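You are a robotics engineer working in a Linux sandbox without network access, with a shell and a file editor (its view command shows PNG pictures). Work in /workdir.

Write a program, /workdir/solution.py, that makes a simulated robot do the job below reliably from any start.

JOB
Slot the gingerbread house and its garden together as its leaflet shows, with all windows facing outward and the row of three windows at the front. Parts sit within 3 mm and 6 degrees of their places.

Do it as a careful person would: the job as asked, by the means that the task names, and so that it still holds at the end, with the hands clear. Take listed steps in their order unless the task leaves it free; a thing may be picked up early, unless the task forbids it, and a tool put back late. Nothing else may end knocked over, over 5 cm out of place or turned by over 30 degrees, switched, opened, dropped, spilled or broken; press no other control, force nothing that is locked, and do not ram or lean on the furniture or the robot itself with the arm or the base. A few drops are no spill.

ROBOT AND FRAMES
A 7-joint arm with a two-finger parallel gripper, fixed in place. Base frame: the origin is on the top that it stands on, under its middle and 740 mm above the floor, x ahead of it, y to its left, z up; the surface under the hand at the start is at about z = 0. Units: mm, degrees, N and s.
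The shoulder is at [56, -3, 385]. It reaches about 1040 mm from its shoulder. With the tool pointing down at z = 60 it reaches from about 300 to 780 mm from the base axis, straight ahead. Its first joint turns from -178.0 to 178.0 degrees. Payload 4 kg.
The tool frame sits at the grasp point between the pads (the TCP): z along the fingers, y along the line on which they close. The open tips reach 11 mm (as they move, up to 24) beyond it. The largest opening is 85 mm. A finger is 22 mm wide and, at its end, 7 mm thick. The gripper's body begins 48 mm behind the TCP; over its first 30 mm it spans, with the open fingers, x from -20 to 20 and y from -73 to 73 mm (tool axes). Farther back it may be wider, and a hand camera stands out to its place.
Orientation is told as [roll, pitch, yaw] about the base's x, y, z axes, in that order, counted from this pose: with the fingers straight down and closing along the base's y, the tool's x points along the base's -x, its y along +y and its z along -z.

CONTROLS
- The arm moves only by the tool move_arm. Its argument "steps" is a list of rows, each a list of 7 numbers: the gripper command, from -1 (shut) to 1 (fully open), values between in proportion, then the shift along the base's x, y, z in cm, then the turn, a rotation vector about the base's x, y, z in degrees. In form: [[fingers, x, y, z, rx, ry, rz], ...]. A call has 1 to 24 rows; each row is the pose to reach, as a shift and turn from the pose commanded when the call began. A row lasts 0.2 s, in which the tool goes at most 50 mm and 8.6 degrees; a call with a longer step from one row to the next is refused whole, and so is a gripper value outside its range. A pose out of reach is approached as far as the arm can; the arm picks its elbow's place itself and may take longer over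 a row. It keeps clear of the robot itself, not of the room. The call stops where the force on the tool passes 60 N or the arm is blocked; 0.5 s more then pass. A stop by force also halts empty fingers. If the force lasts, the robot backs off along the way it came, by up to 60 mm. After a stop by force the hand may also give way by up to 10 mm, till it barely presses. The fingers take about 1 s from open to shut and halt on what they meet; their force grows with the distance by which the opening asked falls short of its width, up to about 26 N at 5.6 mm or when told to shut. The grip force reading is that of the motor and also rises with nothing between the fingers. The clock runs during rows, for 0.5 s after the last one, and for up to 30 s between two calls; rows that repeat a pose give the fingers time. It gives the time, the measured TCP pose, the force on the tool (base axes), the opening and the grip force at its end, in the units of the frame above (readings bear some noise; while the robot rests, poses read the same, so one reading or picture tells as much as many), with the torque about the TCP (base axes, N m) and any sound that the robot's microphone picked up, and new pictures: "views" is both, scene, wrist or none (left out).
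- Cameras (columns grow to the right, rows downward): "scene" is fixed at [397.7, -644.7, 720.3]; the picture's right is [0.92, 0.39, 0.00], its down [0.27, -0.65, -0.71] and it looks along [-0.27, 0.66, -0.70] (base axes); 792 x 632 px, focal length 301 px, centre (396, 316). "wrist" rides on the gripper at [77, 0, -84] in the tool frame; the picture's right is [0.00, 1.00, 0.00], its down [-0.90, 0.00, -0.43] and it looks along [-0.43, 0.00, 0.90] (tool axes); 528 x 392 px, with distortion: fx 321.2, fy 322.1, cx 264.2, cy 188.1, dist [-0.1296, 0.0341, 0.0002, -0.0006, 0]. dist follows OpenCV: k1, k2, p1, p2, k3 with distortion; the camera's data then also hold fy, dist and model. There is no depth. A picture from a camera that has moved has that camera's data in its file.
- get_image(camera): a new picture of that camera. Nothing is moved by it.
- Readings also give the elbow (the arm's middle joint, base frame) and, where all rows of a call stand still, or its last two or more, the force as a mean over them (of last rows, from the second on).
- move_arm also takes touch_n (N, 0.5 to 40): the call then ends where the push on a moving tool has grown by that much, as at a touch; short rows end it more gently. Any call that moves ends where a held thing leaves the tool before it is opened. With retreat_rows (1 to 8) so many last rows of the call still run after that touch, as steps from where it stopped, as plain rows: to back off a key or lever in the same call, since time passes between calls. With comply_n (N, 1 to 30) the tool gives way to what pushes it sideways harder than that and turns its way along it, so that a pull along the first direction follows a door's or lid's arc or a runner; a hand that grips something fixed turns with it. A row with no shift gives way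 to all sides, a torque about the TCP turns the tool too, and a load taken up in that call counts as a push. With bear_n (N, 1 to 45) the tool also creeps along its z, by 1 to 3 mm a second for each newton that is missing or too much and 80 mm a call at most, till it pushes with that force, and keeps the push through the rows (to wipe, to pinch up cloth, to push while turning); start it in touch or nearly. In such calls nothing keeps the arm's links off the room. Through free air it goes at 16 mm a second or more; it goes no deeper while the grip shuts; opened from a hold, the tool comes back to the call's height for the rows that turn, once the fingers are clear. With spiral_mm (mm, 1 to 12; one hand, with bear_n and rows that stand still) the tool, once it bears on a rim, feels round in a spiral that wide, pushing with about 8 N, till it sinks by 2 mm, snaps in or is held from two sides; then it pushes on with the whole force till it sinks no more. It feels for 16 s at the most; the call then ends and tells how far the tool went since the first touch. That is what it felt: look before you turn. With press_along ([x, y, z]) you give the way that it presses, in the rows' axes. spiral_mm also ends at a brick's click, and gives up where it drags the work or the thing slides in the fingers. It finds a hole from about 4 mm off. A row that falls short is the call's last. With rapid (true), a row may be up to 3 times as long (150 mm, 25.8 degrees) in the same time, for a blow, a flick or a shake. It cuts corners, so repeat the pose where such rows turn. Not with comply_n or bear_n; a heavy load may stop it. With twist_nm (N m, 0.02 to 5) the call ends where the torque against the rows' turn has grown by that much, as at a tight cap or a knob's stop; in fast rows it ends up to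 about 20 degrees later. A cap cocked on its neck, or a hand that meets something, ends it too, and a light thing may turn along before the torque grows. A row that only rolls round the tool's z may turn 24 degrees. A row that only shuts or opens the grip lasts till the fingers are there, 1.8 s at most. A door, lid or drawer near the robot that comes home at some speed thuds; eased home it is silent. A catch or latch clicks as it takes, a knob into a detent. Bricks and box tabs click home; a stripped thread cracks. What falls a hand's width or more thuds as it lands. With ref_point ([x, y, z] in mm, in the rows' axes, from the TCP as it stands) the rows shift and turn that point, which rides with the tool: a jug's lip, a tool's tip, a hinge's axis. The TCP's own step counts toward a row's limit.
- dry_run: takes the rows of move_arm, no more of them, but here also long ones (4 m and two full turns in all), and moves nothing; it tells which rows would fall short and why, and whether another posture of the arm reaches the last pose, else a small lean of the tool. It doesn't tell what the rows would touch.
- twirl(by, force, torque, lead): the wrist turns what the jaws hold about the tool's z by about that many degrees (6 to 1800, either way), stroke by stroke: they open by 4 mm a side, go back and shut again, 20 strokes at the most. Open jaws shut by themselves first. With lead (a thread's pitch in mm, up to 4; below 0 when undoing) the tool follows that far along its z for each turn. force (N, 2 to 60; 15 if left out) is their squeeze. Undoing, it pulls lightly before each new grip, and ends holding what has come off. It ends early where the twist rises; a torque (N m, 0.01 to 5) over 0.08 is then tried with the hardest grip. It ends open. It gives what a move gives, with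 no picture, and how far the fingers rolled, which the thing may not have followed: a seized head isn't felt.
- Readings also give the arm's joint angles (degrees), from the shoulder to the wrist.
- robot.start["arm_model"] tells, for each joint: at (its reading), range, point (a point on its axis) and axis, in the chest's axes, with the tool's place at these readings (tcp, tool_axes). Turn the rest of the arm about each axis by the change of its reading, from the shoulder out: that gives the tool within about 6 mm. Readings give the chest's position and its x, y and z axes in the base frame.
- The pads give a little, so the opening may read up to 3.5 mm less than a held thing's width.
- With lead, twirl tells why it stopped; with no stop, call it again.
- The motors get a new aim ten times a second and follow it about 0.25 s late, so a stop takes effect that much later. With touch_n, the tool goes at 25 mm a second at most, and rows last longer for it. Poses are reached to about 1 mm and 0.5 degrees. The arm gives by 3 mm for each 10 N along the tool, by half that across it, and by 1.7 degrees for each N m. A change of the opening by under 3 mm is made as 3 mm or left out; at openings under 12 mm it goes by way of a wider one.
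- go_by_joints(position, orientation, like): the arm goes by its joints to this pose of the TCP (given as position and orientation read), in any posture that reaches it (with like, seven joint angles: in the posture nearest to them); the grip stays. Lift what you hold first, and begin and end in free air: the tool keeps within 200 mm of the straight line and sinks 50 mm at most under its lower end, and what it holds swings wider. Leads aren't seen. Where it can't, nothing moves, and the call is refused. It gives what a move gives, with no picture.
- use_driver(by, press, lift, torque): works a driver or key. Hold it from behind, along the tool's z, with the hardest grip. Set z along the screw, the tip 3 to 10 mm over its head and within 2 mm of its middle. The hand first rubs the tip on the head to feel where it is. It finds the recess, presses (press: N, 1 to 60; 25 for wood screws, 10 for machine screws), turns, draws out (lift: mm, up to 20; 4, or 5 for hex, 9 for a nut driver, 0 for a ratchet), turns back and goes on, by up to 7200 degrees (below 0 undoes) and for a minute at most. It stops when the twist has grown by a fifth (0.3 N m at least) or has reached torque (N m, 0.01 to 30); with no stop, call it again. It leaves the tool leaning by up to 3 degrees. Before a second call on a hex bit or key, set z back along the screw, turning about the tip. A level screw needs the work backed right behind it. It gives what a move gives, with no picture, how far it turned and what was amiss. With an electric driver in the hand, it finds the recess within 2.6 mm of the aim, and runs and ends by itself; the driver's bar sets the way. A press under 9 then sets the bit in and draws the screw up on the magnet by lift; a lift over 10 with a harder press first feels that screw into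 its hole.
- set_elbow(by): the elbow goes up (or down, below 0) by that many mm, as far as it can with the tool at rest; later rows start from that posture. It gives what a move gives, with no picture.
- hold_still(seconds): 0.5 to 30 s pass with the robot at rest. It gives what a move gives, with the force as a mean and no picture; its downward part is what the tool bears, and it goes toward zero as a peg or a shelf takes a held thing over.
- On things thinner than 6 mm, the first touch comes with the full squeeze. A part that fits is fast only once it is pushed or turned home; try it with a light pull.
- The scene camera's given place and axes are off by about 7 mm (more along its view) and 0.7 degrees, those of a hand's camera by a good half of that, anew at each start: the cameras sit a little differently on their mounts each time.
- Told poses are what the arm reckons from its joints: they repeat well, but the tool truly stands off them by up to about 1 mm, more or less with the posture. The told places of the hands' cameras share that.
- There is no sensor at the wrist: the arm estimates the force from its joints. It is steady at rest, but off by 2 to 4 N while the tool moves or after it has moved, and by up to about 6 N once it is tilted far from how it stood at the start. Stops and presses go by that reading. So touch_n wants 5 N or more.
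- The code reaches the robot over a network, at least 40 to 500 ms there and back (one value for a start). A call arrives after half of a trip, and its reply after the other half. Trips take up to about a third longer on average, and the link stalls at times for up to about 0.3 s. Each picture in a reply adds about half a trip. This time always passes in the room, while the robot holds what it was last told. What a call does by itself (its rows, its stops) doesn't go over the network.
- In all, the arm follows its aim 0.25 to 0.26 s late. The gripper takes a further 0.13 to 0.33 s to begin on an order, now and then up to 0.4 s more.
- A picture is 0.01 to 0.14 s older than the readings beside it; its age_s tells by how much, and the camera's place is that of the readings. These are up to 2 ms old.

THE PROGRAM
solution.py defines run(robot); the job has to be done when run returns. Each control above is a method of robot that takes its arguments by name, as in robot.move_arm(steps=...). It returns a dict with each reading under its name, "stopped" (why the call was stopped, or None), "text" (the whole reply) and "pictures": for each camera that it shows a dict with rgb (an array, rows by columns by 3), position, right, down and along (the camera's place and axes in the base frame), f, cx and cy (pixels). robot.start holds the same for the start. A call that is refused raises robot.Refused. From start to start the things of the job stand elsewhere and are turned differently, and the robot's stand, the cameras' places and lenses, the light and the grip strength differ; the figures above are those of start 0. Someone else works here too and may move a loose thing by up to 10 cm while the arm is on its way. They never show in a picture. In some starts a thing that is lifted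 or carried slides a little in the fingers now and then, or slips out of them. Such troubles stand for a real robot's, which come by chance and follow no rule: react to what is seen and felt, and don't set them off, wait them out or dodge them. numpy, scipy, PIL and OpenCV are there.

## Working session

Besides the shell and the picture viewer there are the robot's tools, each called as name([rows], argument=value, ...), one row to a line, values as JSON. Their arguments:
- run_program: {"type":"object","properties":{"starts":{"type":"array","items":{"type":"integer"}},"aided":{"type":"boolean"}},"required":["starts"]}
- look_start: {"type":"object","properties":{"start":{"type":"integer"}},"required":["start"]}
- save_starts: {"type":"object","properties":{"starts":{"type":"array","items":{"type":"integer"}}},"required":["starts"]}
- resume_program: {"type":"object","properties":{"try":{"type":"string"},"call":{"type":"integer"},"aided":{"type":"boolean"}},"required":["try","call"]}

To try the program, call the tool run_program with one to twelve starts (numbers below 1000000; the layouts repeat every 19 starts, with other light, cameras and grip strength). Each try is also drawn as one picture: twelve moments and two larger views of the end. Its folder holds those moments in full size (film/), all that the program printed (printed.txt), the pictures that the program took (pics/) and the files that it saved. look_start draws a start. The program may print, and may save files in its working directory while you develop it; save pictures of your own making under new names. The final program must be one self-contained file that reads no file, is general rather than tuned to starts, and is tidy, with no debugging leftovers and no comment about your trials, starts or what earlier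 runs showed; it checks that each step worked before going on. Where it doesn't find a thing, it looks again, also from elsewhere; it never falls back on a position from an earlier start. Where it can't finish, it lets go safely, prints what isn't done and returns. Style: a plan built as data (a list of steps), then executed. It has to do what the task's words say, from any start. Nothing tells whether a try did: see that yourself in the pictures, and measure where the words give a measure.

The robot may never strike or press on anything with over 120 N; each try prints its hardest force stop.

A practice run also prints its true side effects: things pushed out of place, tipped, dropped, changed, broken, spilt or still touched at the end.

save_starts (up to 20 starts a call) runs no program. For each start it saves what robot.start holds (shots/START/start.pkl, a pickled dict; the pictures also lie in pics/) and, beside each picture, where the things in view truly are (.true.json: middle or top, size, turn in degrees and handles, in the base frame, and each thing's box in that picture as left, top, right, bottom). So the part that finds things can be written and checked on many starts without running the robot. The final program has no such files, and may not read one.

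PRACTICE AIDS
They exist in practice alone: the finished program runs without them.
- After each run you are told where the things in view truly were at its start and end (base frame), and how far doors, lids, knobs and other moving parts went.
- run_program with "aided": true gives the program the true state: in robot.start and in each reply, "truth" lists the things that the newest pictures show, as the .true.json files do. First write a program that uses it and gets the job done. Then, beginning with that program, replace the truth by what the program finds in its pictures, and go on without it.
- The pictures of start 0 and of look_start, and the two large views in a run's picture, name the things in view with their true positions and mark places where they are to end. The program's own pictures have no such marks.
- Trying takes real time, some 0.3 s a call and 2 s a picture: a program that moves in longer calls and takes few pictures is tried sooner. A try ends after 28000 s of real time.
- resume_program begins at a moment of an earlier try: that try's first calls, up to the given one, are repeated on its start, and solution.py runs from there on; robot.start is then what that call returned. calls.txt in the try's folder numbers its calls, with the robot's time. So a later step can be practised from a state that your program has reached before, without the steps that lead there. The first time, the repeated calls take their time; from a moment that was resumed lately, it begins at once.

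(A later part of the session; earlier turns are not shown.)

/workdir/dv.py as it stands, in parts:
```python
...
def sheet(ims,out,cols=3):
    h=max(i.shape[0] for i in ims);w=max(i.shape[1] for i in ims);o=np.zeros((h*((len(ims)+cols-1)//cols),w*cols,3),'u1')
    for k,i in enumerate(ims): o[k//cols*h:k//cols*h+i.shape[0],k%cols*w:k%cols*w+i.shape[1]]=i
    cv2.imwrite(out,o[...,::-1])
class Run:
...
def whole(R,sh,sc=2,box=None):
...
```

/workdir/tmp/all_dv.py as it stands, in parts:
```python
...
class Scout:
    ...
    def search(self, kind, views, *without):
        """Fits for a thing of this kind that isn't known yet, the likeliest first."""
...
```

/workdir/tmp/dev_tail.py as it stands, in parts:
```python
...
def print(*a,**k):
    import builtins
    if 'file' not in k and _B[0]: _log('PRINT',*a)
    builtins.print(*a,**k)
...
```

```bash
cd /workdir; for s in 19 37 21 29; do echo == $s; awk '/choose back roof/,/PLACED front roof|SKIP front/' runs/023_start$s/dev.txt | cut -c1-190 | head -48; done
```

```text
== 19
[253|101|536] choose back roof [553.75  -4.87 -54.09] 0.1s
[256|102|541]   track roof0.82/269 [-0.02 -0.82  0.5  -0.55  0.23 -0.05]
[256|102|541]   track pilla0.98/50 [ 0.75 -0.77  0.07 -0.04 -0.24  5.93]
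[256|102|541]   track stack0.69/92 [-0.7   0.14  0.04 -0.02  0.14  0.19]
[256|102|541]   track stack0.72/80 [-0.16 -0.86  0.07 -0.42 -0.21  0.72]
[256|102|541]   track pot0.83/35 [ 0.84  0.18 -0.13 -0.04 -0.05  0.9 ]
[256|102|541]   track pot0.91/23 [ 0.74 -0.92 -0.06 -0.01 -0.03 -2.21]
[259|103|548]   track roof0.87/603 [-0.03  0.2   1.23 -0.11  0.15  0.01]
[260|104|550]   track roof0.68/552 [ 0.38 -0.09  1.14  0.08  0.12  0.02]
[261|104|552]   squeeze 0.9 1.8 31.6 tilt 40 32
[262|105|554]   held roof0.66/545 [-0.04 -1.35 -0.83 -0.22  0.08  0.21] F 1.7 h -165.3 Wz -1.1 best 0.67 [-0.03 -1.61 -0.94 -0.17  0.07  0.23]
[266|106|564]   held roof0.67/548 [-0.05 -1.46 -0.86 -0.13  0.05  0.3 ] F 1.6 h 44.3 Wz -0.6 best 0.67 [-0.04 -1.7  -0.97 -0.05  0.04  0.31]
[266|106|564]   seat base0.90/105 gable0.74/186 gable0.87/185 off [ 0.72 -5.3  44.88 -0.11  0.17  0.54] hosts [ 0.27 -0.69  0.24  0.21]
[267|107|567]   held roof0.66/548 [-0.11 -1.26 -0.82 -0.11  0.06  0.23] F 1.7 h 13.8 Wz -2.3 best 0.64 [-0.08 -1.58 -0.94 -0.04  0.05  0.31]
[267|107|567]   seat base0.45/59 gable0.07/213 gable0.20/227 off [-0.68  3.47 11.35 -0.31  0.44 -0.2 ] hosts [ 0.27 -0.69  0.24  0.21]
[268|108|570]   held roof0.66/548 [-0.05 -1.35 -0.83 -0.11  0.07  0.36] F 1.9 h 14.5 Wz -3.1 best 0.65 [-0.04 -1.67 -0.96 -0.05  0.06  0.35]
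[268|108|570]   seat base0.30/47 gable0.06/230 gable0.11/248 off [-0.55  3.34 11.65 -0.2  -0.19 -0.74] hosts [ 0.27 -0.69  0.24  0.21]
[269|109|573]   held roof0.67/548 [-0.09 -1.41 -0.85 -0.12  0.06  0.32] F 1.4 h 14.0 Wz -2.2 best 0.66 [-0.07 -1.66 -0.96 -0.05  0.06  0.33]
[269|109|573]   seat base0.25/55 gable0.04/216 gable0.06/228 off [ 0.28  1.98 12.48 -0.   -0.11  0.14] hosts [ 0.27 -0.69  0.24  0.21]
[270|110|576]   held roof0.69/548 [-0.07 -1.4  -0.86 -0.11  0.06  0.33] F 1.0 h 14.1 Wz -2.4 best 0.67 [-0.06 -1.65 -0.97 -0.02  0.05  0.34]
[270|110|576]   seat base0.23/54 gable0.04/219 gable0.06/234 off [ 0.26  1.12 14.21 -0.   -0.02  0.2 ] hosts [ 0.27 -0.69  0.24  0.21]
[271|111|579]   held roof0.69/548 [-0.08 -1.4  -0.85 -0.15  0.05  0.37] F 1.4 h 14.3 Wz -1.5 best 0.68 [-0.08 -1.64 -0.96 -0.02  0.04  0.37]
[271|111|579]   seat base0.20/59 gable0.03/218 gable0.03/222 off [-0.26  1.63 12.39 -0.02 -0.21  0.04] hosts [ 0.27 -0.69  0.24  0.21]
[272|112|582]   held roof0.71/548 [-0.06 -1.38 -0.86 -0.09  0.07  0.29] F 2.2 h 14.0 Wz -1.1
[272|112|582]   seat base0.30/53 gable0.03/218 gable0.05/221 off [ 0.46  0.94 14.59 -0.01 -0.02  0.03] hosts [ 0.27 -0.69  0.24  0.21]
[273|113|584]   held roof0.70/548 [-0.1  -1.36 -0.85 -0.14  0.05  0.35] F 1.9 h 14.2 Wz -1.1
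[273|113|584]   seat base0.20/59 gable0.04/219 gable0.06/233 off [-0.55  0.05 14.35 -0.04 -0.02  0.02] hosts [ 0.27 -0.69  0.24  0.21]
[274|114|585]   held roof0.65/546 [-0.09 -1.46 -0.87 -0.11  0.06  0.36] F 1.5 h 7.7 Wz 0.0 best 0.65 [-0.08 -1.75 -1.   -0.06  0.05  0.38]
[275|115|588]   held roof0.03/480 [ 0.12  0.49 -0.39  0.58 -0.11 -0.44] F 2.4 h 1.8 Wz 0.8 SLID 0.56 [-0.07  1.13  0.86 14.94  0.1   0.33]
[275|115|588]   ENTER True
[280|116|601]   seat base0.68/320 gable0.45/66 gable0.44/69 off  hosts [ 0.15  0.33 -0.35  0.17]
[282|116|609]   refused go_by_joints it found no way there; nothing moved
[285|117|617]   seat base0.64/331 gable0.59/116 gable0.49/68 off  hosts [ 0.17 -0.18 -0.34 -0.05]
[289|118|632]   seat base0.61/328 gable0.32/52 gable0.61/108 off  hosts [ 0.47  0.88 -0.49  0.04]
[293|119|642]   seat base0.74/308 gable0.68/120 gable0.76/129 off  hosts [ 0.19  0.16  0.04 -0.18]
[293|119|642]  ! see_placed it isn't in its place [('roof', 0.06), ('roof', 0.08), ('roof', 0.08), ('roof', 0.08), ('roof', 0.1)]
[293|119|642]  ! check it isn't in its place [('roof', 0.06), ('roof', 0.08), ('roof', 0.08), ('roof', 0.08), ('roof', 0.1)]
[293|119|642] PRINT back roof: it isn't in its place
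[296|120|649] search roof 0.04[528,-322,86] 0.04[304,-537,89] 0.04[535,-331,-36] 0.2s
[299|121|657] search roof 0.22[790,196,135] 0.20[772,221,129] 0.02[528,-322,87] 0.3s
[311|124|687] search roof 0.16[775,218,129] 0.05[801,-67,112] 0.03[308,-561,119] 0.4s
[320|126|707]   refused go_by_joints it found no way there; nothing moved
[362|139|778]   refused go_by_joints it found no way there; nothing moved
[372|142|809] search roof 0.13[-2,-892,53] 0.04[808,-82,111] 0.03[858,-24,130] 1.7s
[372|142|809]  ! choose a roof is nowhere to be seen [('roof', 0.05), ('roof', 0.01), ('roof', 0.13), ('roof', 0.03), ('roof', 0.04)]
[372|142|809] PRINT back roof: a roof is nowhere to be seen
[375|143|816] search roof 0.03[571,-332,145] 0.03[546,-341,-50] 0.01[319,-564,108] 0.2s
[378|144|824] search roof 0.22[793,195,135] 0.03[811,-64,120] 0.06[340,-562,117] 0.2s
== 37
[240|92|568] choose back roof [ 73.85 590.49 139.25] 0.1s
[243|93|573]   track roof0.82/327 [-0.2   0.4   0.06 -0.29 -0.08 -0.05]
[243|93|573]   track pilla0.94/56 [ 0.48  0.34  0.11  0.22 -0.1   0.54]
[243|93|573]   track stack0.94/67 [ 0.1  -1.06 -0.08 -0.72  0.05  0.72]
[243|93|573]   track pot0.91/22 [-0.55 -0.    0.    0.12 -0.02 -0.66]
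[243|93|573]   track pot0.90/25 [ 0.41  0.48 -0.05 -0.35 -0.06 -2.71]
[247|94|583]   track roof0.80/603 [ 0.38  0.45  0.4  -0.06  0.    0.03]
[248|95|586]   track roof0.75/551 [-0.17 -0.23  0.26  0.04  0.04 -0.09]
[251|95|592]   squeeze 0.9 1.3 31.7 tilt 40 32
[252|96|594]   held roof0.70/545 [ 0.38 -0.71 -0.92 -0.32  0.09 -0.07] F 1.1 h -201.4 Wz -1.2
[255|97|605]   held roof0.66/546 [ 0.3  -1.11 -1.2  -0.54  0.31 -0.24] F 1.0 h 43.6 Wz -0.2 best 0.66 [ 0.31 -1.29 -1.27 -0.53  0.31 -0.24]
[255|97|605]   seat base0.84/110 gable0.84/192 gable0.87/191 off [ 0.88 -5.16 43.68 -0.62  0.22 -0.54] hosts [-0.07 -0.24  0.17  0.05]
[256|98|608]   held roof0.66/546 [ 0.3  -1.26 -1.25 -1.01  0.3  -0.26] F 1.0 h 14.2 Wz 0.4 best 0.66 [ 0.29 -1.44 -1.31 -1.05  0.3  -0.24]
[256|98|608]   seat base0.79/40 gable0.89/234 gable0.88/229 off [-0.6   0.09 14.37 -0.48  0.11  0.43] hosts [ 0.48 -0.74  0.56  0.02]
[257|99|611]   held roof0.67/547 [ 0.25 -1.57 -1.37 -1.51  0.29 -0.14] F 0.5 h 14.4 Wz 0.3 best 0.67 [ 0.25 -1.73 -1.41 -1.58  0.29 -0.15]
[257|99|611]   seat base0.60/60 gable0.11/262 gable0.09/265 off [-0.35  4.26 10.64 -0.54 -0.17 -0.36] hosts [ 0.48 -0.74  0.56  0.02]
[258|100|614]   held roof0.68/548 [ 0.24 -1.92 -1.5  -2.02  0.27 -0.22] F 0.5 h 14.1 Wz 0.8 best 0.67 [ 0.26 -2.02 -1.53 -2.13  0.28 -0.22]
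[258|100|614]   seat base0.38/50 gable0.07/237 gable0.06/241 off [ 0.52 -0.25 13.92 -1.16 -0.1  -0.25] hosts [ 0.48 -0.74  0.56  0.02]
[259|101|618]   held roof0.46/547 [ 0.23 -2.11 -1.58 -2.02  0.2  -0.3 ] F 0.8 h 13.5 Wz -0.1 SLID 0.68 [ 0.26 -2.24 -1.61 -2.61  0.27 -0.2 ]
[259|101|618]   seat base0.32/60 gable0.23/212 gable0.23/240 off [-0.28 -2.4  15.09 -1.01 -0.11 -0.2 ] hosts [ 0.48 -0.74  0.56  0.02]
[260|102|621]   held roof0.68/547 [-0.01 -0.24 -0.1  -0.49 -0.01  0.03] F 0.8 h 14.6 Wz 0.3 best 0.68 [ 0.   -0.26 -0.1  -0.55 -0.01  0.  ]
[260|102|621]   seat base0.65/63 gable0.21/216 gable0.20/254 off [-0.15 -0.53 13.95 -0.75 -0.16 -0.09] hosts [ 0.48 -0.74  0.56  0.02]
[261|103|624]   held roof0.70/551 [ 0.05 -0.49 -0.2  -0.98  0.03  0.  ] F 0.9 h 13.9 Wz 0.0 best 0.7 [ 0.04 -0.47 -0.18 -1.07  0.02  0.02]
[261|103|624]   seat base0.54/62 gable0.16/227 gable0.21/246 off [-0.36 -0.06 14.05 -0.96  0.24 -0.32] hosts [ 0.48 -0.74  0.56  0.02]
[262|104|628]   held roof0.69/551 [-0.01 -0.69 -0.32 -1.41 -0.03  0.01] F 1.1 h 14.4 Wz -0.4 best 0.69 [-0.   -0.67 -0.29 -1.54 -0.03  0.01]
[262|104|628]   seat base0.37/61 gable0.23/212 gable0.21/230 off [ 0.4  -0.87 14.53 -0.7   0.19 -0.32] hosts [ 0.48 -0.74  0.56  0.02]
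[263|105|631]   held roof0.71/551 [-0.   -0.95 -0.41 -1.95 -0.02  0.03] F 0.3 h 14.3 Wz -0.4
[263|105|631]   seat base0.38/67 gable0.21/217 gable0.18/239 off [-0.27 -0.79 13.58 -1.2   0.03 -0.38] hosts [ 0.48 -0.74  0.56  0.02]
[264|106|633]   held roof0.08/546 [ 0.   -0.51  0.16 -0.31  0.27 -1.09] F 0.3 h 8.3 Wz -0.4 SLID 0.68 [ 0.04 -1.25  0.37  5.16 -0.    0.04]
[264|107|633]   STOP move_arm stopped in row 4: the force on the tool changed by as much as was asked; the commanded pos [-2.1, -1.0, -0.8] 31.7 0.9
[265|107|636]   held roof0.01/520 [ 0.22  0.3  -0.12 -0.09 -0.64 -0.28] F 0.9 h 4.5 Wz -0.8 SLID 0.7 [ 0.08  1.33  0.5  17.86 -0.08  0.02]
[265|107|636]   ENTER False
[266|108|639]   held roof0.57/362 [-0.02 -0.17  0.19 -0.19  0.06  0.09] F 0.0 h 15.3 Wz -0.7 best 0.57 [-0.02 -0.19  0.21 -0.24  0.06  0.1 ]
[266|108|639] PRINT back roof: it has slid in the fingers
[267|108|642]   refused go_by_joints it found no way there; nothing moved
[269|108|649]   refused go_by_joints it found no way there; nothing moved
[273|110|660]  ! see_held it has slipped out of the fingers [('roof', 0.03), ('roof', 0.02), ('roof', 0.03), ('roof', 0.02), ('roof', 0.02)]
[273|110|660]  ! put_back it has slipped out of the fingers [('roof', 0.03), ('roof', 0.02), ('roof', 0.03), ('roof', 0.02), ('roof', 0.02)]
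[273|110|660] SKIP back roof it has slipped out of the fingers
[273|110|660] PRINT SKIP back roof it has slipped out of the fingers
[277|111|672] search roof 0.37[12,512,83] 0.18[26,500,-89] 0.12[19,544,-82] 0.2s
[280|112|677] choose front roof [ 14.27 512.36  92.14] 0.5s
[283|113|681]   track roof0.84/252 [0.21 0.16 3.53 0.69 1.47 0.08]
[283|113|681]   track pilla0.99/53 [-0.57  0.39 -0.05  0.42  0.12  7.79]
[283|113|681]   track stack0.88/62 [ 1.18  0.95 -0.02 -0.07 -0.07 -0.97]
[283|113|681]   track stack0.81/107 [ 0.74  0.86  0.02  0.11 -0.07  0.1 ]
[283|113|681]   track pot0.87/25 [ 0.22 -0.23 -0.02  0.45  0.02  0.33]
[283|113|681]   track pot0.74/35 [-0.18 -0.2  -0.11 -0.35 -0.04  1.58]
== 21
[246|99|572] choose back roof [ 524.12  139.81 -137.12] 0.1s
[250|100|580]   track roof0.83/277 [ 0.17 -0.16  0.03 -0.63  0.11 -0.04]
[250|100|580]   track roof0.84/281 [ 0.62  0.36  0.31  0.3  -0.29  0.19]
[250|100|580]   track pilla0.96/66 [ 0.23 -0.55  0.29 -0.3  -0.26 -0.81]
[250|100|580]   track stack0.90/67 [-0.43  0.93 -0.13  0.18  0.03 -0.16]
[250|100|580]   track stack0.76/74 [-0.41 -0.58  0.01 -0.28 -0.03  0.9 ]
[250|100|580]   track pot0.82/34 [-0.58 -0.48 -0.03 -0.36 -0.06 -0.53]
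[253|101|587]   track roof0.88/604 [ 0.46 -0.21  0.06 -0.15 -0.01  0.05]
[254|102|589]   track roof0.66/527 [ 0.26 -0.04  0.2   0.05 -0.06 -0.06]
[255|103|591]   track roof0.69/535 [-0.07 -0.44 -0.15  0.01 -0.11  0.14]
[256|104|593]   track roof0.66/529 [-0.15  0.31  0.05  0.04 -0.08 -0.03]
[257|104|595]   squeeze 0.9 1.8 31.5 tilt 40 32
[258|105|597]   held roof0.68/547 [ 0.24 -1.24  0.2   0.12  0.01 -0.13] F 1.2 h -48.4 Wz -4.2 best 0.68 [ 0.25 -1.37  0.13  0.19  0.01 -0.14]
[262|106|606]   held roof0.69/545 [ 0.22 -1.27  0.16  0.22 -0.01 -0.1 ] F 1.8 h 45.0 Wz 1.0 best 0.69 [ 0.22 -1.47  0.08  0.31 -0.01 -0.1 ]
[262|106|606]   seat base0.40/184 gable0.10/196 gable0.08/199 off [ 0.79 -1.47 40.56  0.01 -0.15 -0.02] hosts [ 0.09 -0.11  0.1  -0.11]
[263|107|609]   held roof0.67/547 [ 0.18 -1.26  0.17  0.19 -0.03 -0.05] F 1.5 h 14.2 Wz 0.4 best 0.68 [ 0.18 -1.45  0.1   0.24 -0.04 -0.05]
[263|107|609]   seat base0.90/47 gable0.05/227 gable0.07/228 off [-0.12  0.4  14.2   0.05  0.    0.1 ] hosts [ 0.09 -0.11  0.1  -0.11]
[264|108|612]   held roof0.67/548 [ 0.16 -1.25  0.17  0.14 -0.05 -0.  ] F 1.1 h 13.9 Wz -0.4 best 0.68 [ 0.17 -1.42  0.1   0.2  -0.05 -0.  ]
[264|108|612]   seat base1.00/46 gable0.07/226 gable0.09/230 off [-0.17 -0.05 13.91 -0.01 -0.02  0.14] hosts [ 0.09 -0.11  0.1  -0.11]
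[265|109|615]   held roof0.65/535 [ 0.23 -1.28  0.18  0.13 -0.07 -0.09] F 1.7 h 7.9 Wz 1.8 best 0.65 [ 0.24 -1.43  0.12  0.18 -0.07 -0.09]
[266|110|618]   held roof0.04/481 [ 0.58  0.39 -0.25  0.44 -0.44  0.36] F 2.0 h 2.8 Wz 3.3 SLID 0.51 [-0.42  1.78  2.26 17.92 -0.3   1.05]
[266|110|618]   ENTER False
[267|111|622]   held roof0.57/381 [ 0.72  0.02  0.05  0.17  0.02 -1.16] F 1.7 h 16.5 Wz 0.6 best 0.58 [ 0.67  0.01  0.03  0.21  0.02 -1.09]
[267|111|622] PRINT back roof: it has slid in the fingers
[272|113|634]   held roof0.62/224 [ 0.69  0.04  0.04  0.2  -0.01 -1.05] F 1.5 h -62.3 Wz -1.1 best 0.67 [ 1.67  2.81 -0.22  1.22 -0.21  0.94]
[273|114|637]   held roof0.63/187 [ 0.77  0.03  0.08  0.16 -0.   -1.22] F 1.6 h -68.6 Wz -0.2 best 0.71 [ 1.26  2.02 -0.09  1.12 -0.28  0.58]
[273|115|637]   STOP move_arm stopped in row 3: the force on the tool changed by as much as was asked; the commanded pos [-0.4, -0.5, -1.2] 31.5 1.7
[274|115|640]   held roof0.64/130 [ 0.02  0.21  0.31  0.61 -0.24 -0.08] F 1.7 h -71.7 Wz -1.2 best 0.63 [ 0.39  0.58  0.17  0.97 -0.32 -0.09]
[274|115|640]   ENTER False
[275|116|643]   held roof0.63/223 [ 0.22  0.05  0.03  0.21 -0.02 -0.22] F 1.6 h -61.9 Wz -1.8 best 0.68 [ 1.07  2.24 -0.17  1.1  -0.22  1.18]
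[276|117|645]   held roof0.60/190 [ 0.67  0.04  0.05  0.19  0.02 -1.07] F 2.2 h -68.0 Wz -1.5 best 0.67 [ 1.63  2.48 -0.15  1.19 -0.19  0.56]
[276|118|645]   STOP move_arm stopped in row 3: the force on the tool changed by as much as was asked; the commanded pos [0.1, 0.4, -1.2] 31.5 1.5
[277|118|648]   held roof0.57/186 [ 0.15  0.07 -0.01  0.22  0.02 -0.12] F 1.5 h -70.1 Wz -1.2 best 0.56 [ 0.81  1.18 -0.01  1.14 -0.35  0.22]
[277|118|648]   ENTER False
[278|119|651]   held roof0.63/221 [ 0.24  0.05  0.04  0.22 -0.04 -0.24] F 1.7 h -63.2 Wz -2.5 best 0.68 [ 1.33  2.65 -0.21  1.17 -0.21  1.27]
[279|120|653]   held roof0.61/187 [ 0.67  0.04  0.04  0.21  0.02 -1.04] F 1.6 h -69.5 Wz 0.4 best 0.64 [ 1.57  2.42 -0.13  1.19 -0.24  0.57]
[279|121|653]   STOP move_arm stopped in row 3: the force on the tool changed by as much as was asked; the commanded pos [-1.2, 1.2, -4.1] 31.5 1.6
[280|121|656]   held roof0.60/130 [-0.    0.19  0.31  0.57 -0.25 -0.01] F 1.6 h -71.8 Wz -4.1 best 0.63 [ 0.39  0.59  0.19  0.93 -0.33 -0.06]
[280|121|656]   ENTER False
[281|122|659]   held roof0.59/225 [ 0.27  0.05  0.02  0.25 -0.04 -0.28] F 2.1 h -61.6 Wz -3.1 best 0.69 [ 1.11  2.3  -0.17  1.11 -0.23  1.21]
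[282|123|661]   held roof0.66/191 [ 0.57  0.04  0.04  0.21  0.02 -0.9 ] F 1.7 h -67.2 Wz -1.3 best 0.71 [ 0.95  1.83 -0.11  1.09 -0.25  0.8 ]
[282|124|661]   STOP move_arm stopped in row 3: the force on the tool changed by as much as was asked; the commanded pos [-1.5, 0.4, -2.8] 31.5 1.8
[283|124|664]   held roof0.53/179 [ 0.64  0.06  0.05  0.17  0.02 -0.96] F 1.8 h -69.9 Wz -2.8 best 0.58 [ 1.01  1.43 -0.02  1.13 -0.33  0.22]
[283|124|664]   ENTER False
[284|125|667]   held roof0.62/222 [ 0.23  0.04  0.04  0.21 -0.03 -0.23] F 1.9 h -63.5 Wz -2.6 best 0.69 [ 1.11  2.34 -0.17  1.13 -0.23  1.26]
[285|126|669]   held roof0.65/186 [ 0.22  0.06 -0.01  0.25  0.07 -0.23] F 1.6 h -69.7 Wz -0.9 best 0.66 [ 0.78  0.05 -0.    0.3   0.07 -1.21]
[285|127|669]   STOP move_arm stopped in row 3: the force on the tool changed by as much as was asked; the commanded pos [-0.1, 0.0, -0.6] 31.5 1.8
[286|127|672]   held roof0.59/131 [-0.03  0.04  0.06  0.15  0.07  0.01] F 1.8 h -71.7 Wz -0.6 best 0.6 [ 0.68  0.97 -0.    1.18 -0.38  0.15]
== 29
[247|99|593] choose back roof [239.93 551.28  94.4 ] 0.1s
[250|100|600]   track roof0.80/279 [-0.38 -0.03  0.73  0.92 -0.06  0.08]
[250|100|600]   track roof0.85/295 [ 0.28  0.3   1.09  0.14  0.03 -0.09]
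[250|100|600]   track pilla0.95/56 [-1.03 -1.43 -0.16 -0.09  0.05  0.21]
[250|100|600]   track stack0.86/63 [-0.8  -1.43  0.01 -0.64 -0.09 -1.39]
[253|101|610]   track roof0.84/449 [-0.2   0.94  0.88  0.07 -0.09 -0.13]
[254|102|613]   track roof0.88/542 [-0.02  0.43  0.56 -0.15 -0.13 -0.  ]
[255|102|616]   squeeze 0.9 1.8 31.7 tilt -20 32
[256|103|618]   held roof0.76/587 [-0.28  0.41 -1.69  0.89 -0.06 -0.1 ] F 1.5 h -71.1 Wz -0.8
[260|104|633]   held roof0.69/587 [-0.3   0.46 -1.65  0.63 -0.03 -0.07] F 1.7 h 43.2 Wz 0.1 best 0.67 [-0.3   0.5  -1.75  0.86 -0.05 -0.08]
[260|104|633]   seat base0.67/289 gable0.70/46 gable0.71/47 off [ 0.17 -4.23 43.4   0.97  0.14  0.07] hosts [ 0.14 -0.33  0.07 -0.02]
[261|105|637]   held roof0.70/586 [-0.3   0.49 -1.65  0.67 -0.06 -0.13] F 2.2 h 14.2 Wz 0.1
[261|105|637]   seat base0.67/291 gable0.69/67 gable0.67/70 off [ 0.23  0.25 14.02 -0.44  0.12 -0.12] hosts [ 0.19 -0.23  0.04  0.17]
[262|106|639]   held roof0.69/587 [-0.32  0.49 -1.65  0.67 -0.08 -0.1 ] F 2.1 h 14.4 Wz -0.7 best 0.7 [-0.31  0.55 -1.76  0.82 -0.1  -0.12]
[262|106|639]   seat base0.68/291 gable0.66/72 gable0.70/68 off [-0.26 -0.93 14.43 -0.37  0.09 -0.  ] hosts [0.07 0.04 0.18 0.12]
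[263|107|643]   held roof0.70/586 [-0.3   0.49 -1.63  0.68 -0.05 -0.1 ] F 1.6 h 14.6 Wz -0.4 best 0.73 [-0.31  0.46 -1.77  0.86 -0.06 -0.11]
[263|107|643]   seat base0.67/290 gable0.67/67 gable0.67/64 off [-0.23  0.6  14.43 -0.32  0.1  -0.12] hosts [ 0.   -0.23  0.15  0.22]
[264|108|646]   held roof0.71/532 [-0.32  0.43 -1.66  0.62 -0.08 -0.12] F 1.2 h 14.0 Wz 0.9
[264|108|646]   seat base0.64/292 gable0.73/71 gable0.61/72 off [ 0.21 -0.32 13.78 -0.36  0.02  0.12] hosts [-0.06 -0.14  0.3  -0.04]
[265|109|649]   held roof0.70/586 [-0.31  0.48 -1.63  0.67 -0.07 -0.12] F 1.7 h 14.0 Wz -1.4 best 0.7 [-0.3   0.53 -1.76  0.81 -0.09 -0.13]
[265|109|649]   seat base0.68/289 gable0.68/67 gable0.70/64 off [-0.25  0.37 14.52 -0.34  0.07 -0.12] hosts [-0.04 -0.14  0.09  0.21]
[266|110|652]   held roof0.70/586 [-0.31  0.48 -1.63  0.67 -0.07 -0.13] F 2.0 h 14.2 Wz -0.8 best 0.7 [-0.31  0.53 -1.75  0.83 -0.1  -0.14]
[266|110|652]   seat base0.67/294 gable0.82/65 gable0.55/73 off [ 0.57 -0.11 14.13 -0.27  0.04  0.06] hosts [ 0.16 -0.14  0.12 -0.05]
[267|111|655]   held roof0.73/511 [-0.34  0.43 -1.86  0.55 -0.02 -0.09] F 1.4 h 7.6 Wz -0.1
[268|112|657]   held roof0.64/487 [-0.17  0.24 -0.85  0.53 -0.72 -0.17] F 1.3 h 1.4 Wz -0.9 best 0.7 [-0.36  0.62 -1.68  1.1   0.05 -0.21]
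[268|112|657]   ENTER True
[273|113|669]   seat base0.89/304 gable0.81/76 gable0.65/76 off  hosts [ 0.47 -0.28  0.39  0.13]
[273|113|669]   sits 1 views [ 0.53 -0.86 -0.41 -1.73  0.47 -0.32]
[273|113|669] PLACED back roof roof0.84/258 [ 1.   -1.14 -0.02 -1.73  0.47 -0.19]
[273|113|669] choose front roof [482.36 620.66 -94.05] 0.0s
[277|114|678]   track roof0.82/334 [ 0.17 -0.55  0.68 -0.22  0.1   0.16]
[277|114|678]   track pilla0.86/59 [ 0.25  0.94  0.04 -0.16  0.1  -2.38]
[277|114|678]   track stack0.85/63 [-0.18  1.09 -0.09 -0.59 -0.14  0.94]
[277|114|678]   track stack0.80/74 [-0.45 -0.21 -0.03 -0.36 -0.09  1.  ]
[277|114|678]   track pot0.90/23 [ 0.43  0.71  0.05  0.05 -0.34  4.85]
[280|115|684]   track roof0.89/637 [ 0.05  0.23  1.11 -0.13  0.07 -0.06]
[281|116|687]   track roof0.81/634 [-0.28  0.29  1.25 -0.22  0.03 -0.04]
[282|116|689]   squeeze 0.9 1.4 31.7 tilt 10 32
[283|117|691]   held roof0.73/637 [-0.27  1.33 -0.75  0.79  0.05 -0.08] F 1.0 h -12.0 Wz -0.5
[288|119|707]   held roof0.69/637 [-0.32  1.37 -0.8   0.78 -0.01 -0.13] F 2.2 h -176.2 Wz -0.1 best 0.71 [-0.36  1.73 -0.97  0.64  0.09  0.15]
[289|120|710]   held roof0.66/638 [-0.32  1.37 -0.82  0.79 -0.06 -0.15] F 1.8 h -182.5 Wz 0.9 best 0.67 [-0.31  1.46 -0.92  0.85 -0.05 -0.14]
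[290|121|713]   held roof0.77/638 [-0.3   1.25 -0.68  0.47  0.03 -0.07] F 1.5 h -187.1 Wz 0.8
[290|121|713]   ENTER True
[292|121|717]   PUT BACK
[292|121|717]   SHUNTED [238.75 550.47  94.4 ] 2.459957951
[295|122|722]   track roof0.78/329 [-0.47  0.02  0.34 -0.56 -0.19 -0.18]
[298|123|728]   track roof0.90/626 [ 0.01  0.06  1.09 -0.39 -0.07  0.  ]
[299|124|730]   track roof0.86/636 [-0.03  0.15  1.01 -0.25 -0.07  0.04]
```

```bash
cd /workdir; cat > tmp/t1.py <<'E'
exec(open('/workdir/dv.py').read())
ims=[]
for n,sh in (('023_start21',106),('023_start19',107),('023_start37',99),('023_start29',105)):
    R=Run(n);ims.append(whole(R,sh,1.5))
sheet(ims,'/workdir/tmp/o.png',2)
E
python tmp/t1.py
```

```text
(no output)
```

View /workdir/tmp/o.png

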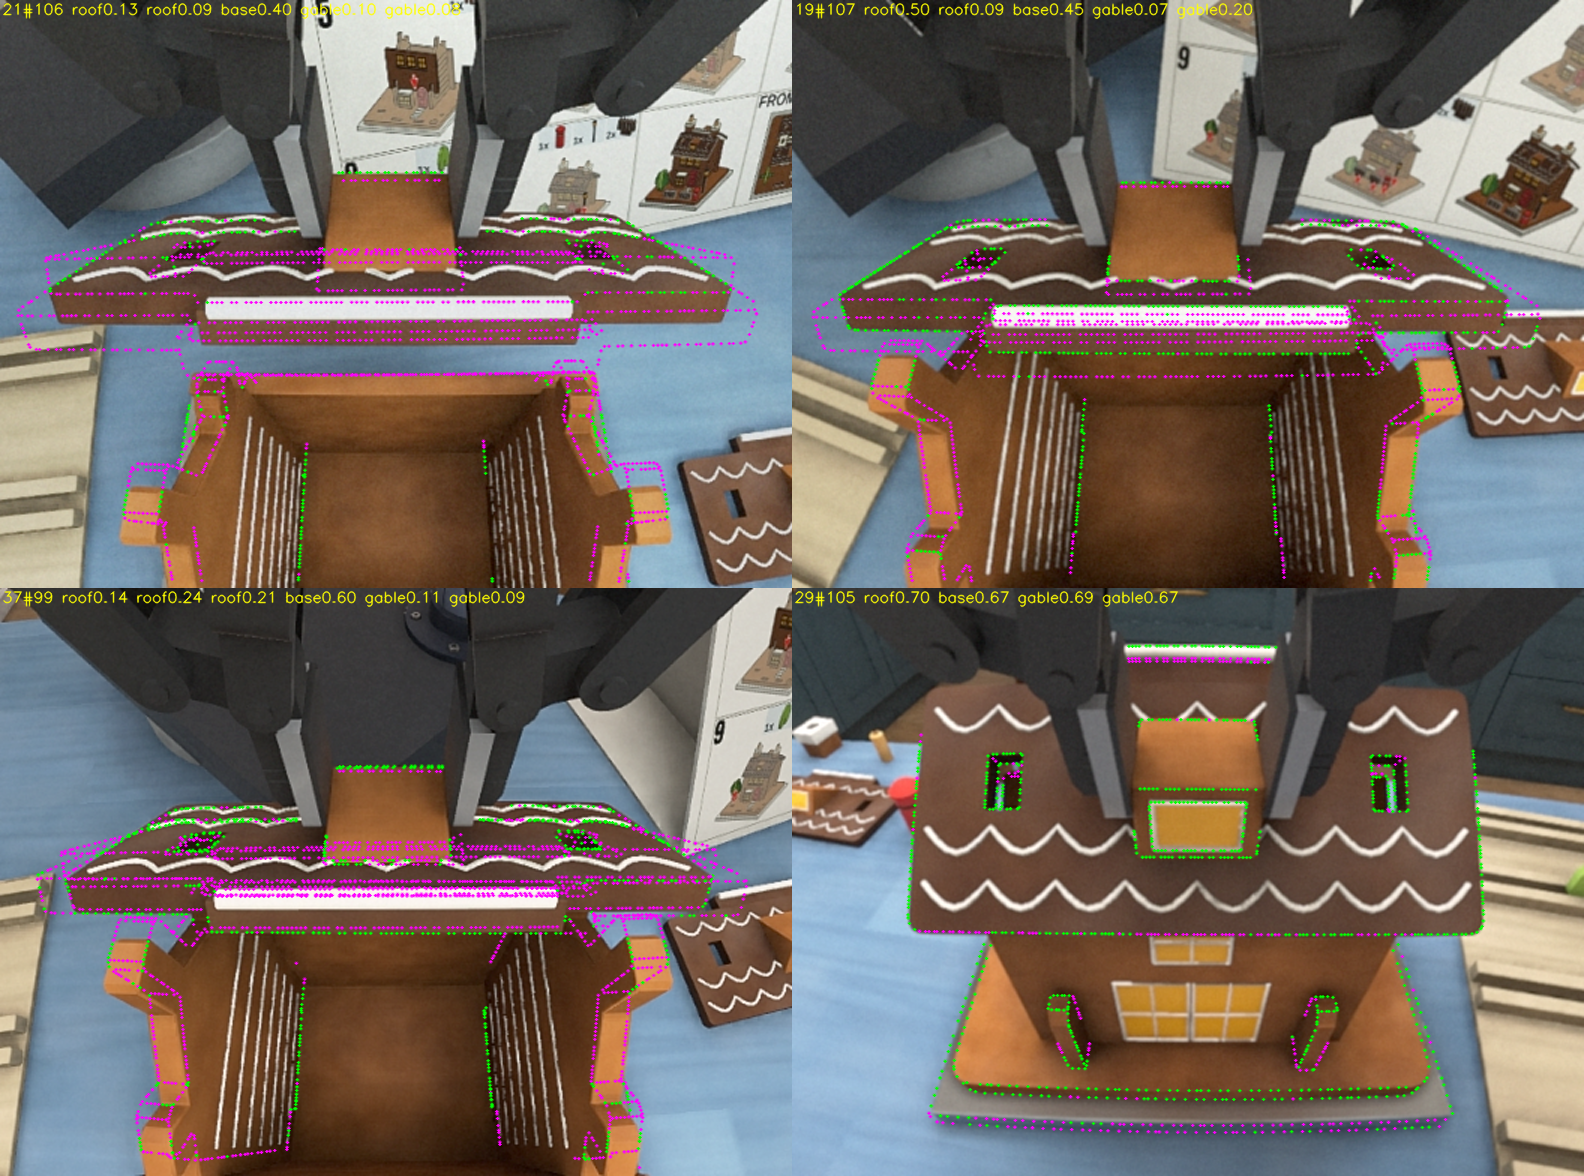

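```bash
cd /workdir; diff -rq src tmp/src_ctx8a; cat > tmp/gs.py <<'E'
import sys,glob,re,numpy as np,collections
D=collections.defaultdict(list)
for f in sorted(sum((glob.glob(f'/workdir/runs/{b}_*/dev.txt') for b in sys.argv[1:]),[])):
    cur=None
    for l in open(f):
        m=re.search(r'squeeze (\S+) (\S+) (\S+) tilt (\S+) (\S+)',l)
        if m: cur=dict(d=float(m[1]),f0=float(m[2]),w=float(m[3]),tilt=m[4],W=m[5],F=[],run=f.split('/')[3][9:]);continue
        m=re.search(r'held ([a-z_]+)[\d.]+/.* F (\S+) h',l)
        if m and cur:
            if not cur['F']: D[m[1]+cur['W']].append(cur)
            cur['F'].append(float(m[2]))
for k,L in D.items():
    print(k,'sd',np.round(np.median([np.std(c['F'],ddof=1) for c in L if len(c['F'])>3]),2),' '.join(f"{c['d']}:{c['f0']}>{np.median(c['F']):.1f}" for c in L))
E
python tmp/gs.py 019 021 023
```

```text
bay20 sd 0.29 0.9:1.4>1.6 0.9:2.0>1.9 0.9:2.0>1.9 0.9:2.2>1.7 0.9:1.9>2.1 0.9:1.8>2.0 0.9:2.4>1.9 0.9:2.4>1.9 0.9:1.3>1.4 0.9:1.9>1.7 0.9:1.9>1.6 0.9:2.3>1.8 0.9:2.0>2.0 0.9:2.4>1.9 0.9:1.5>1.4 0.9:1.6>1.6 0.9:2.1>1.8
door8 sd 0.27 0.8:3.2>3.5 0.8:4.2>4.4 0.8:2.2>3.5 0.8:3.9>4.0 0.8:4.7>4.5 0.8:4.5>5.1 0.9:3.3>3.0 0.8:4.7>4.6 0.8:4.4>4.0 0.8:4.0>4.4 0.8:4.7>4.3 0.8:4.7>4.5 0.8:4.2>4.6 0.8:3.3>3.1 0.8:4.3>3.9 0.8:4.6>4.5
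gable8 sd 0.3 0.8:4.0>3.9 0.8:3.6>3.8 0.8:4.9>4.5 0.8:4.6>4.7 0.8:4.3>3.8 0.8:3.5>3.9 0.8:4.4>4.8 0.8:4.4>4.6 0.8:4.7>4.3 0.8:6.1>5.7 0.8:2.2>2.9 0.8:2.3>2.7 0.8:4.6>4.3 0.8:4.3>4.7 0.8:5.2>4.7 0.8:5.2>5.1 0.8:3.8>3.9 0.8:4.3>4.0 0.8:4.1>4.6 0.8:4.6>5.0 0.8:4.8>5.2 0.8:4.2>4.4 0.8:4.9>4.5 0.8:4.5>4.4 0.8:2.4>2.9 0.8:2.3>2.9 0.8:3.6>3.8 0.8:3.6>3.7 0.8:3.9>4.0 0.8:4.9>4.6
back_8 sd 0.3 0.8:3.8>3.8 0.8:4.6>4.3 0.8:3.4>3.6 0.8:3.5>4.2 0.8:5.1>5.1 0.8:4.2>4.9 0.8:4.9>4.7 0.8:5.2>5.5 0.8:4.8>5.2 0.8:3.0>2.6 0.8:3.8>4.2 0.8:4.8>4.4 0.8:3.9>3.8 0.8:4.7>4.7 0.8:4.2>4.5 0.8:4.5>4.5 0.8:2.2>2.5 0.8:3.3>3.0 0.8:4.4>4.5
front8 sd 0.29 0.8:3.9>3.8 0.8:4.4>4.1 0.8:4.1>3.8 0.8:4.3>4.2 0.8:5.4>5.0 0.8:2.4>2.5 0.8:3.8>4.2 0.8:4.0>4.2 0.8:3.9>4.4 0.8:3.6>3.7 0.8:5.1>5.0 0.8:4.7>4.3 0.8:4.0>4.5 0.7:2.7>2.9 0.8:3.7>3.6 0.8:4.2>4.3
roof32 sd 0.3 1.0:1.7>1.9 0.9:1.3>1.6 0.9:1.7>1.4 1.0:2.1>2.0 0.9:2.0>1.4 0.9:1.7>1.5 0.9:2.1>1.6 0.9:1.8>2.2 0.9:1.6>1.6 0.9:1.6>1.9 0.9:1.7>1.7 0.9:2.2>1.8 0.9:1.8>1.5 0.9:2.0>1.9 0.9:2.3>2.0 0.9:2.2>2.0 1.0:1.8>1.3 1.1:1.4>1.5 0.9:1.7>1.5 0.9:1.4>1.9 0.9:2.3>1.7 0.9:1.3>1.8 0.9:1.8>1.7 0.9:1.8>1.7 0.9:1.4>1.6 1.0:2.1>2.0 0.9:1.8>1.6 0.9:1.4>1.6 0.9:2.0>1.6 0.9:1.4>1.6 0.9:1.4>1.8 0.9:1.5>1.4 0.9:1.6>1.5 1.0:2.2>1.5 0.9:1.5>1.3 1.0:1.5>1.7 0.9:1.3>0.8 0.9:1.4>1.5
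stack27 sd 0.26 0.9:1.9>1.4 0.9:1.7>1.1 0.9:1.6>2.0 0.9:1.7>1.4 1.0:2.1>2.0 0.9:1.7>1.5 1.0:1.4>1.2 1.1:1.4>1.4 0.9:1.4>1.4 0.9:1.8>1.3 0.9:2.5>1.9 0.9:1.6>1.2 0.9:1.7>1.6 0.9:1.3>1.3 1.0:1.3>1.9 1.0:2.1>2.0 0.9:1.8>1.3 0.9:1.3>1.4 0.9:1.8>0.9 0.9:1.7>1.4 1.0:1.5>1.9 0.9:1.3>1.2
stack31 sd 0.35 0.9:2.7>2.7 0.9:2.5>2.9 0.9:1.9>1.4 0.9:1.5>1.4 0.9:2.0>1.9 0.9:3.4>3.2
pot12 sd 0.31 0.8:2.4>1.9 0.8:2.3>1.8 0.8:1.9>2.2 0.8:2.1>1.8 0.8:2.4>2.2 0.8:1.9>2.2 0.8:2.1>2.6 0.8:2.4>2.3 0.8:1.5>1.3 0.8:1.7>1.6 0.8:2.1>2.0 0.8:2.3>1.9 0.8:2.0>1.8 0.8:2.4>2.2 0.8:2.3>2.1 0.8:1.9>1.8 0.8:2.4>2.6 0.8:1.9>2.3 0.8:2.1>2.0 0.8:2.4>2.4 0.8:1.6>2.3 0.8:2.1>2.2 0.8:2.2>2.0 0.8:1.7>1.7 0.8:1.6>1.6 0.8:1.4>1.4 0.8:2.5>2.0 0.8:2.3>2.2
trunk8 sd 0.34 0.8:3.7>4.0 0.8:4.5>4.7 0.8:3.8>3.5 0.8:4.9>4.7 0.8:4.9>5.0 0.8:2.6>2.6 0.8:4.8>4.6 0.8:4.8>5.0 0.8:4.8>4.8 0.8:4.9>4.8 0.8:5.4>5.6 0.8:5.0>5.0 0.8:3.4>3.3 0.8:4.1>4.1 0.8:4.3>4.8
crown8 sd 0.29 0.8:4.5>3.7 0.8:3.8>3.5 0.8:4.4>4.7 0.8:3.4>3.5 0.8:4.5>4.6 0.8:5.2>5.2 0.8:5.1>5.2 0.8:2.6>3.2 0.8:2.9>3.1 0.8:5.0>4.8 0.8:5.0>4.5 0.8:5.0>4.3 0.8:4.8>4.5 0.8:4.7>4.5 0.8:4.5>4.9 0.8:4.6>4.2 0.8:4.1>4.6 0.8:4.0>4.1 0.8:4.8>4.8 0.7:15.8>15.8 0.8:4.1>3.8 0.8:4.5>4.5
raili8 sd 0.27 0.8:3.6>3.8 0.8:3.8>4.3 0.8:3.9>3.8 0.8:4.0>3.9 0.8:4.0>3.4 0.8:3.8>3.5 0.8:4.0>4.4 0.8:3.7>3.8 0.8:4.3>4.5 0.8:4.7>4.7 0.8:4.7>4.5 0.8:4.8>5.0 0.8:4.2>4.0 0.7:4.6>4.5 0.8:4.6>4.3 0.8:4.7>4.5 0.8:4.8>4.6 0.8:3.8>3.4 0.8:3.9>3.6 0.8:3.6>3.4 0.8:3.3>3.2 0.8:2.6>3.3 0.8:3.3>3.3 0.8:3.7>3.5 0.8:4.2>4.5 0.8:4.4>4.4 0.8:4.6>4.7 0.8:4.7>4.8 0.7:22.5>22.6 0.8:3.5>3.7 0.9:4.3>4.2 0.8:4.9>5.2 0.8:4.7>4.2 0.8:4.9>4.7 0.8:5.1>4.8 0.8:5.7>5.2 0.8:5.3>5.1 0.8:5.7>5.3 0.9:1.9>2.7 0.8:3.3>2.5 0.8:4.7>5.1 0.8:4.3>3.6 0.7:4.5>4.6 0.8:4.7>4.0 0.8:4.5>4.3 0.8:4.9>4.5 0.8:4.8>4.5 0.8:4.7>4.6 0.8:5.0>4.6 0.8:4.9>4.7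 0.8:4.4>4.2 0.8:4.7>4.7 0.8:4.9>4.8 0.8:4.7>4.5 0.8:4.3>4.4 0.8:4.4>4.2 0.9:4.0>4.2 0.8:4.5>4.6 0.8:2.6>3.0 0.8:3.0>2.9 0.8:3.7>3.9 0.8:3.0>3.6 0.8:4.6>4.7 0.8:4.3>4.7
pilla23.4 sd 0.29 1.3:4.2>4.2 1.3:4.6>4.1 1.3:3.9>3.9 1.3:4.2>4.0 1.3:4.1>4.0 1.3:4.5>4.7 1.3:4.6>4.9 1.3:4.8>4.8 1.3:4.9>4.7 1.3:4.7>4.6 1.3:4.3>3.8 1.3:3.2>3.6 1.3:4.4>3.8 1.3:3.6>4.1 1.3:4.1>3.8 1.3:5.4>4.6 1.3:5.3>4.8 1.3:5.3>5.3 1.3:5.7>5.0 1.3:5.3>4.8 1.3:4.8>4.8 1.3:5.8>4.7 1.3:4.7>4.8 1.3:4.6>5.1 1.3:4.9>4.9 1.3:4.3>4.2 1.3:4.2>6.1 1.3:5.4>4.7 1.3:4.3>0.1 1.3:3.8>4.1 1.3:4.3>4.7 1.3:4.3>4.3 1.3:4.6>4.4 1.3:4.6>4.7 1.3:3.5>3.7 1.3:4.2>4.0 1.3:5.2>4.2
lamp20.5 sd 0.3 1.6:1.5>1.3 1.4:1.4>0.9 1.8:1.7>1.8 1.6:1.9>1.4 1.7:2.1>1.5 1.4:1.3>0.7 1.7:1.4>1.4 2.3:1.4>1.3 1.6:1.3>1.4 1.7:1.6>1.5 1.4:1.3>0.5 3.5:3.1>3.8 3.5:4.3>4.4 3.5:4.4>4.4 3.5:4.0>4.5 3.5:2.9>3.3 3.5:4.2>3.7 3.5:4.2>4.1
bay38 sd 0.15 0.9:1.4>1.1 1.1:1.5>1.6 0.9:2.1>2.3
lamp9 sd 0.28 0.8:2.1>2.3 0.8:2.6>1.9 0.8:2.4>2.2
```

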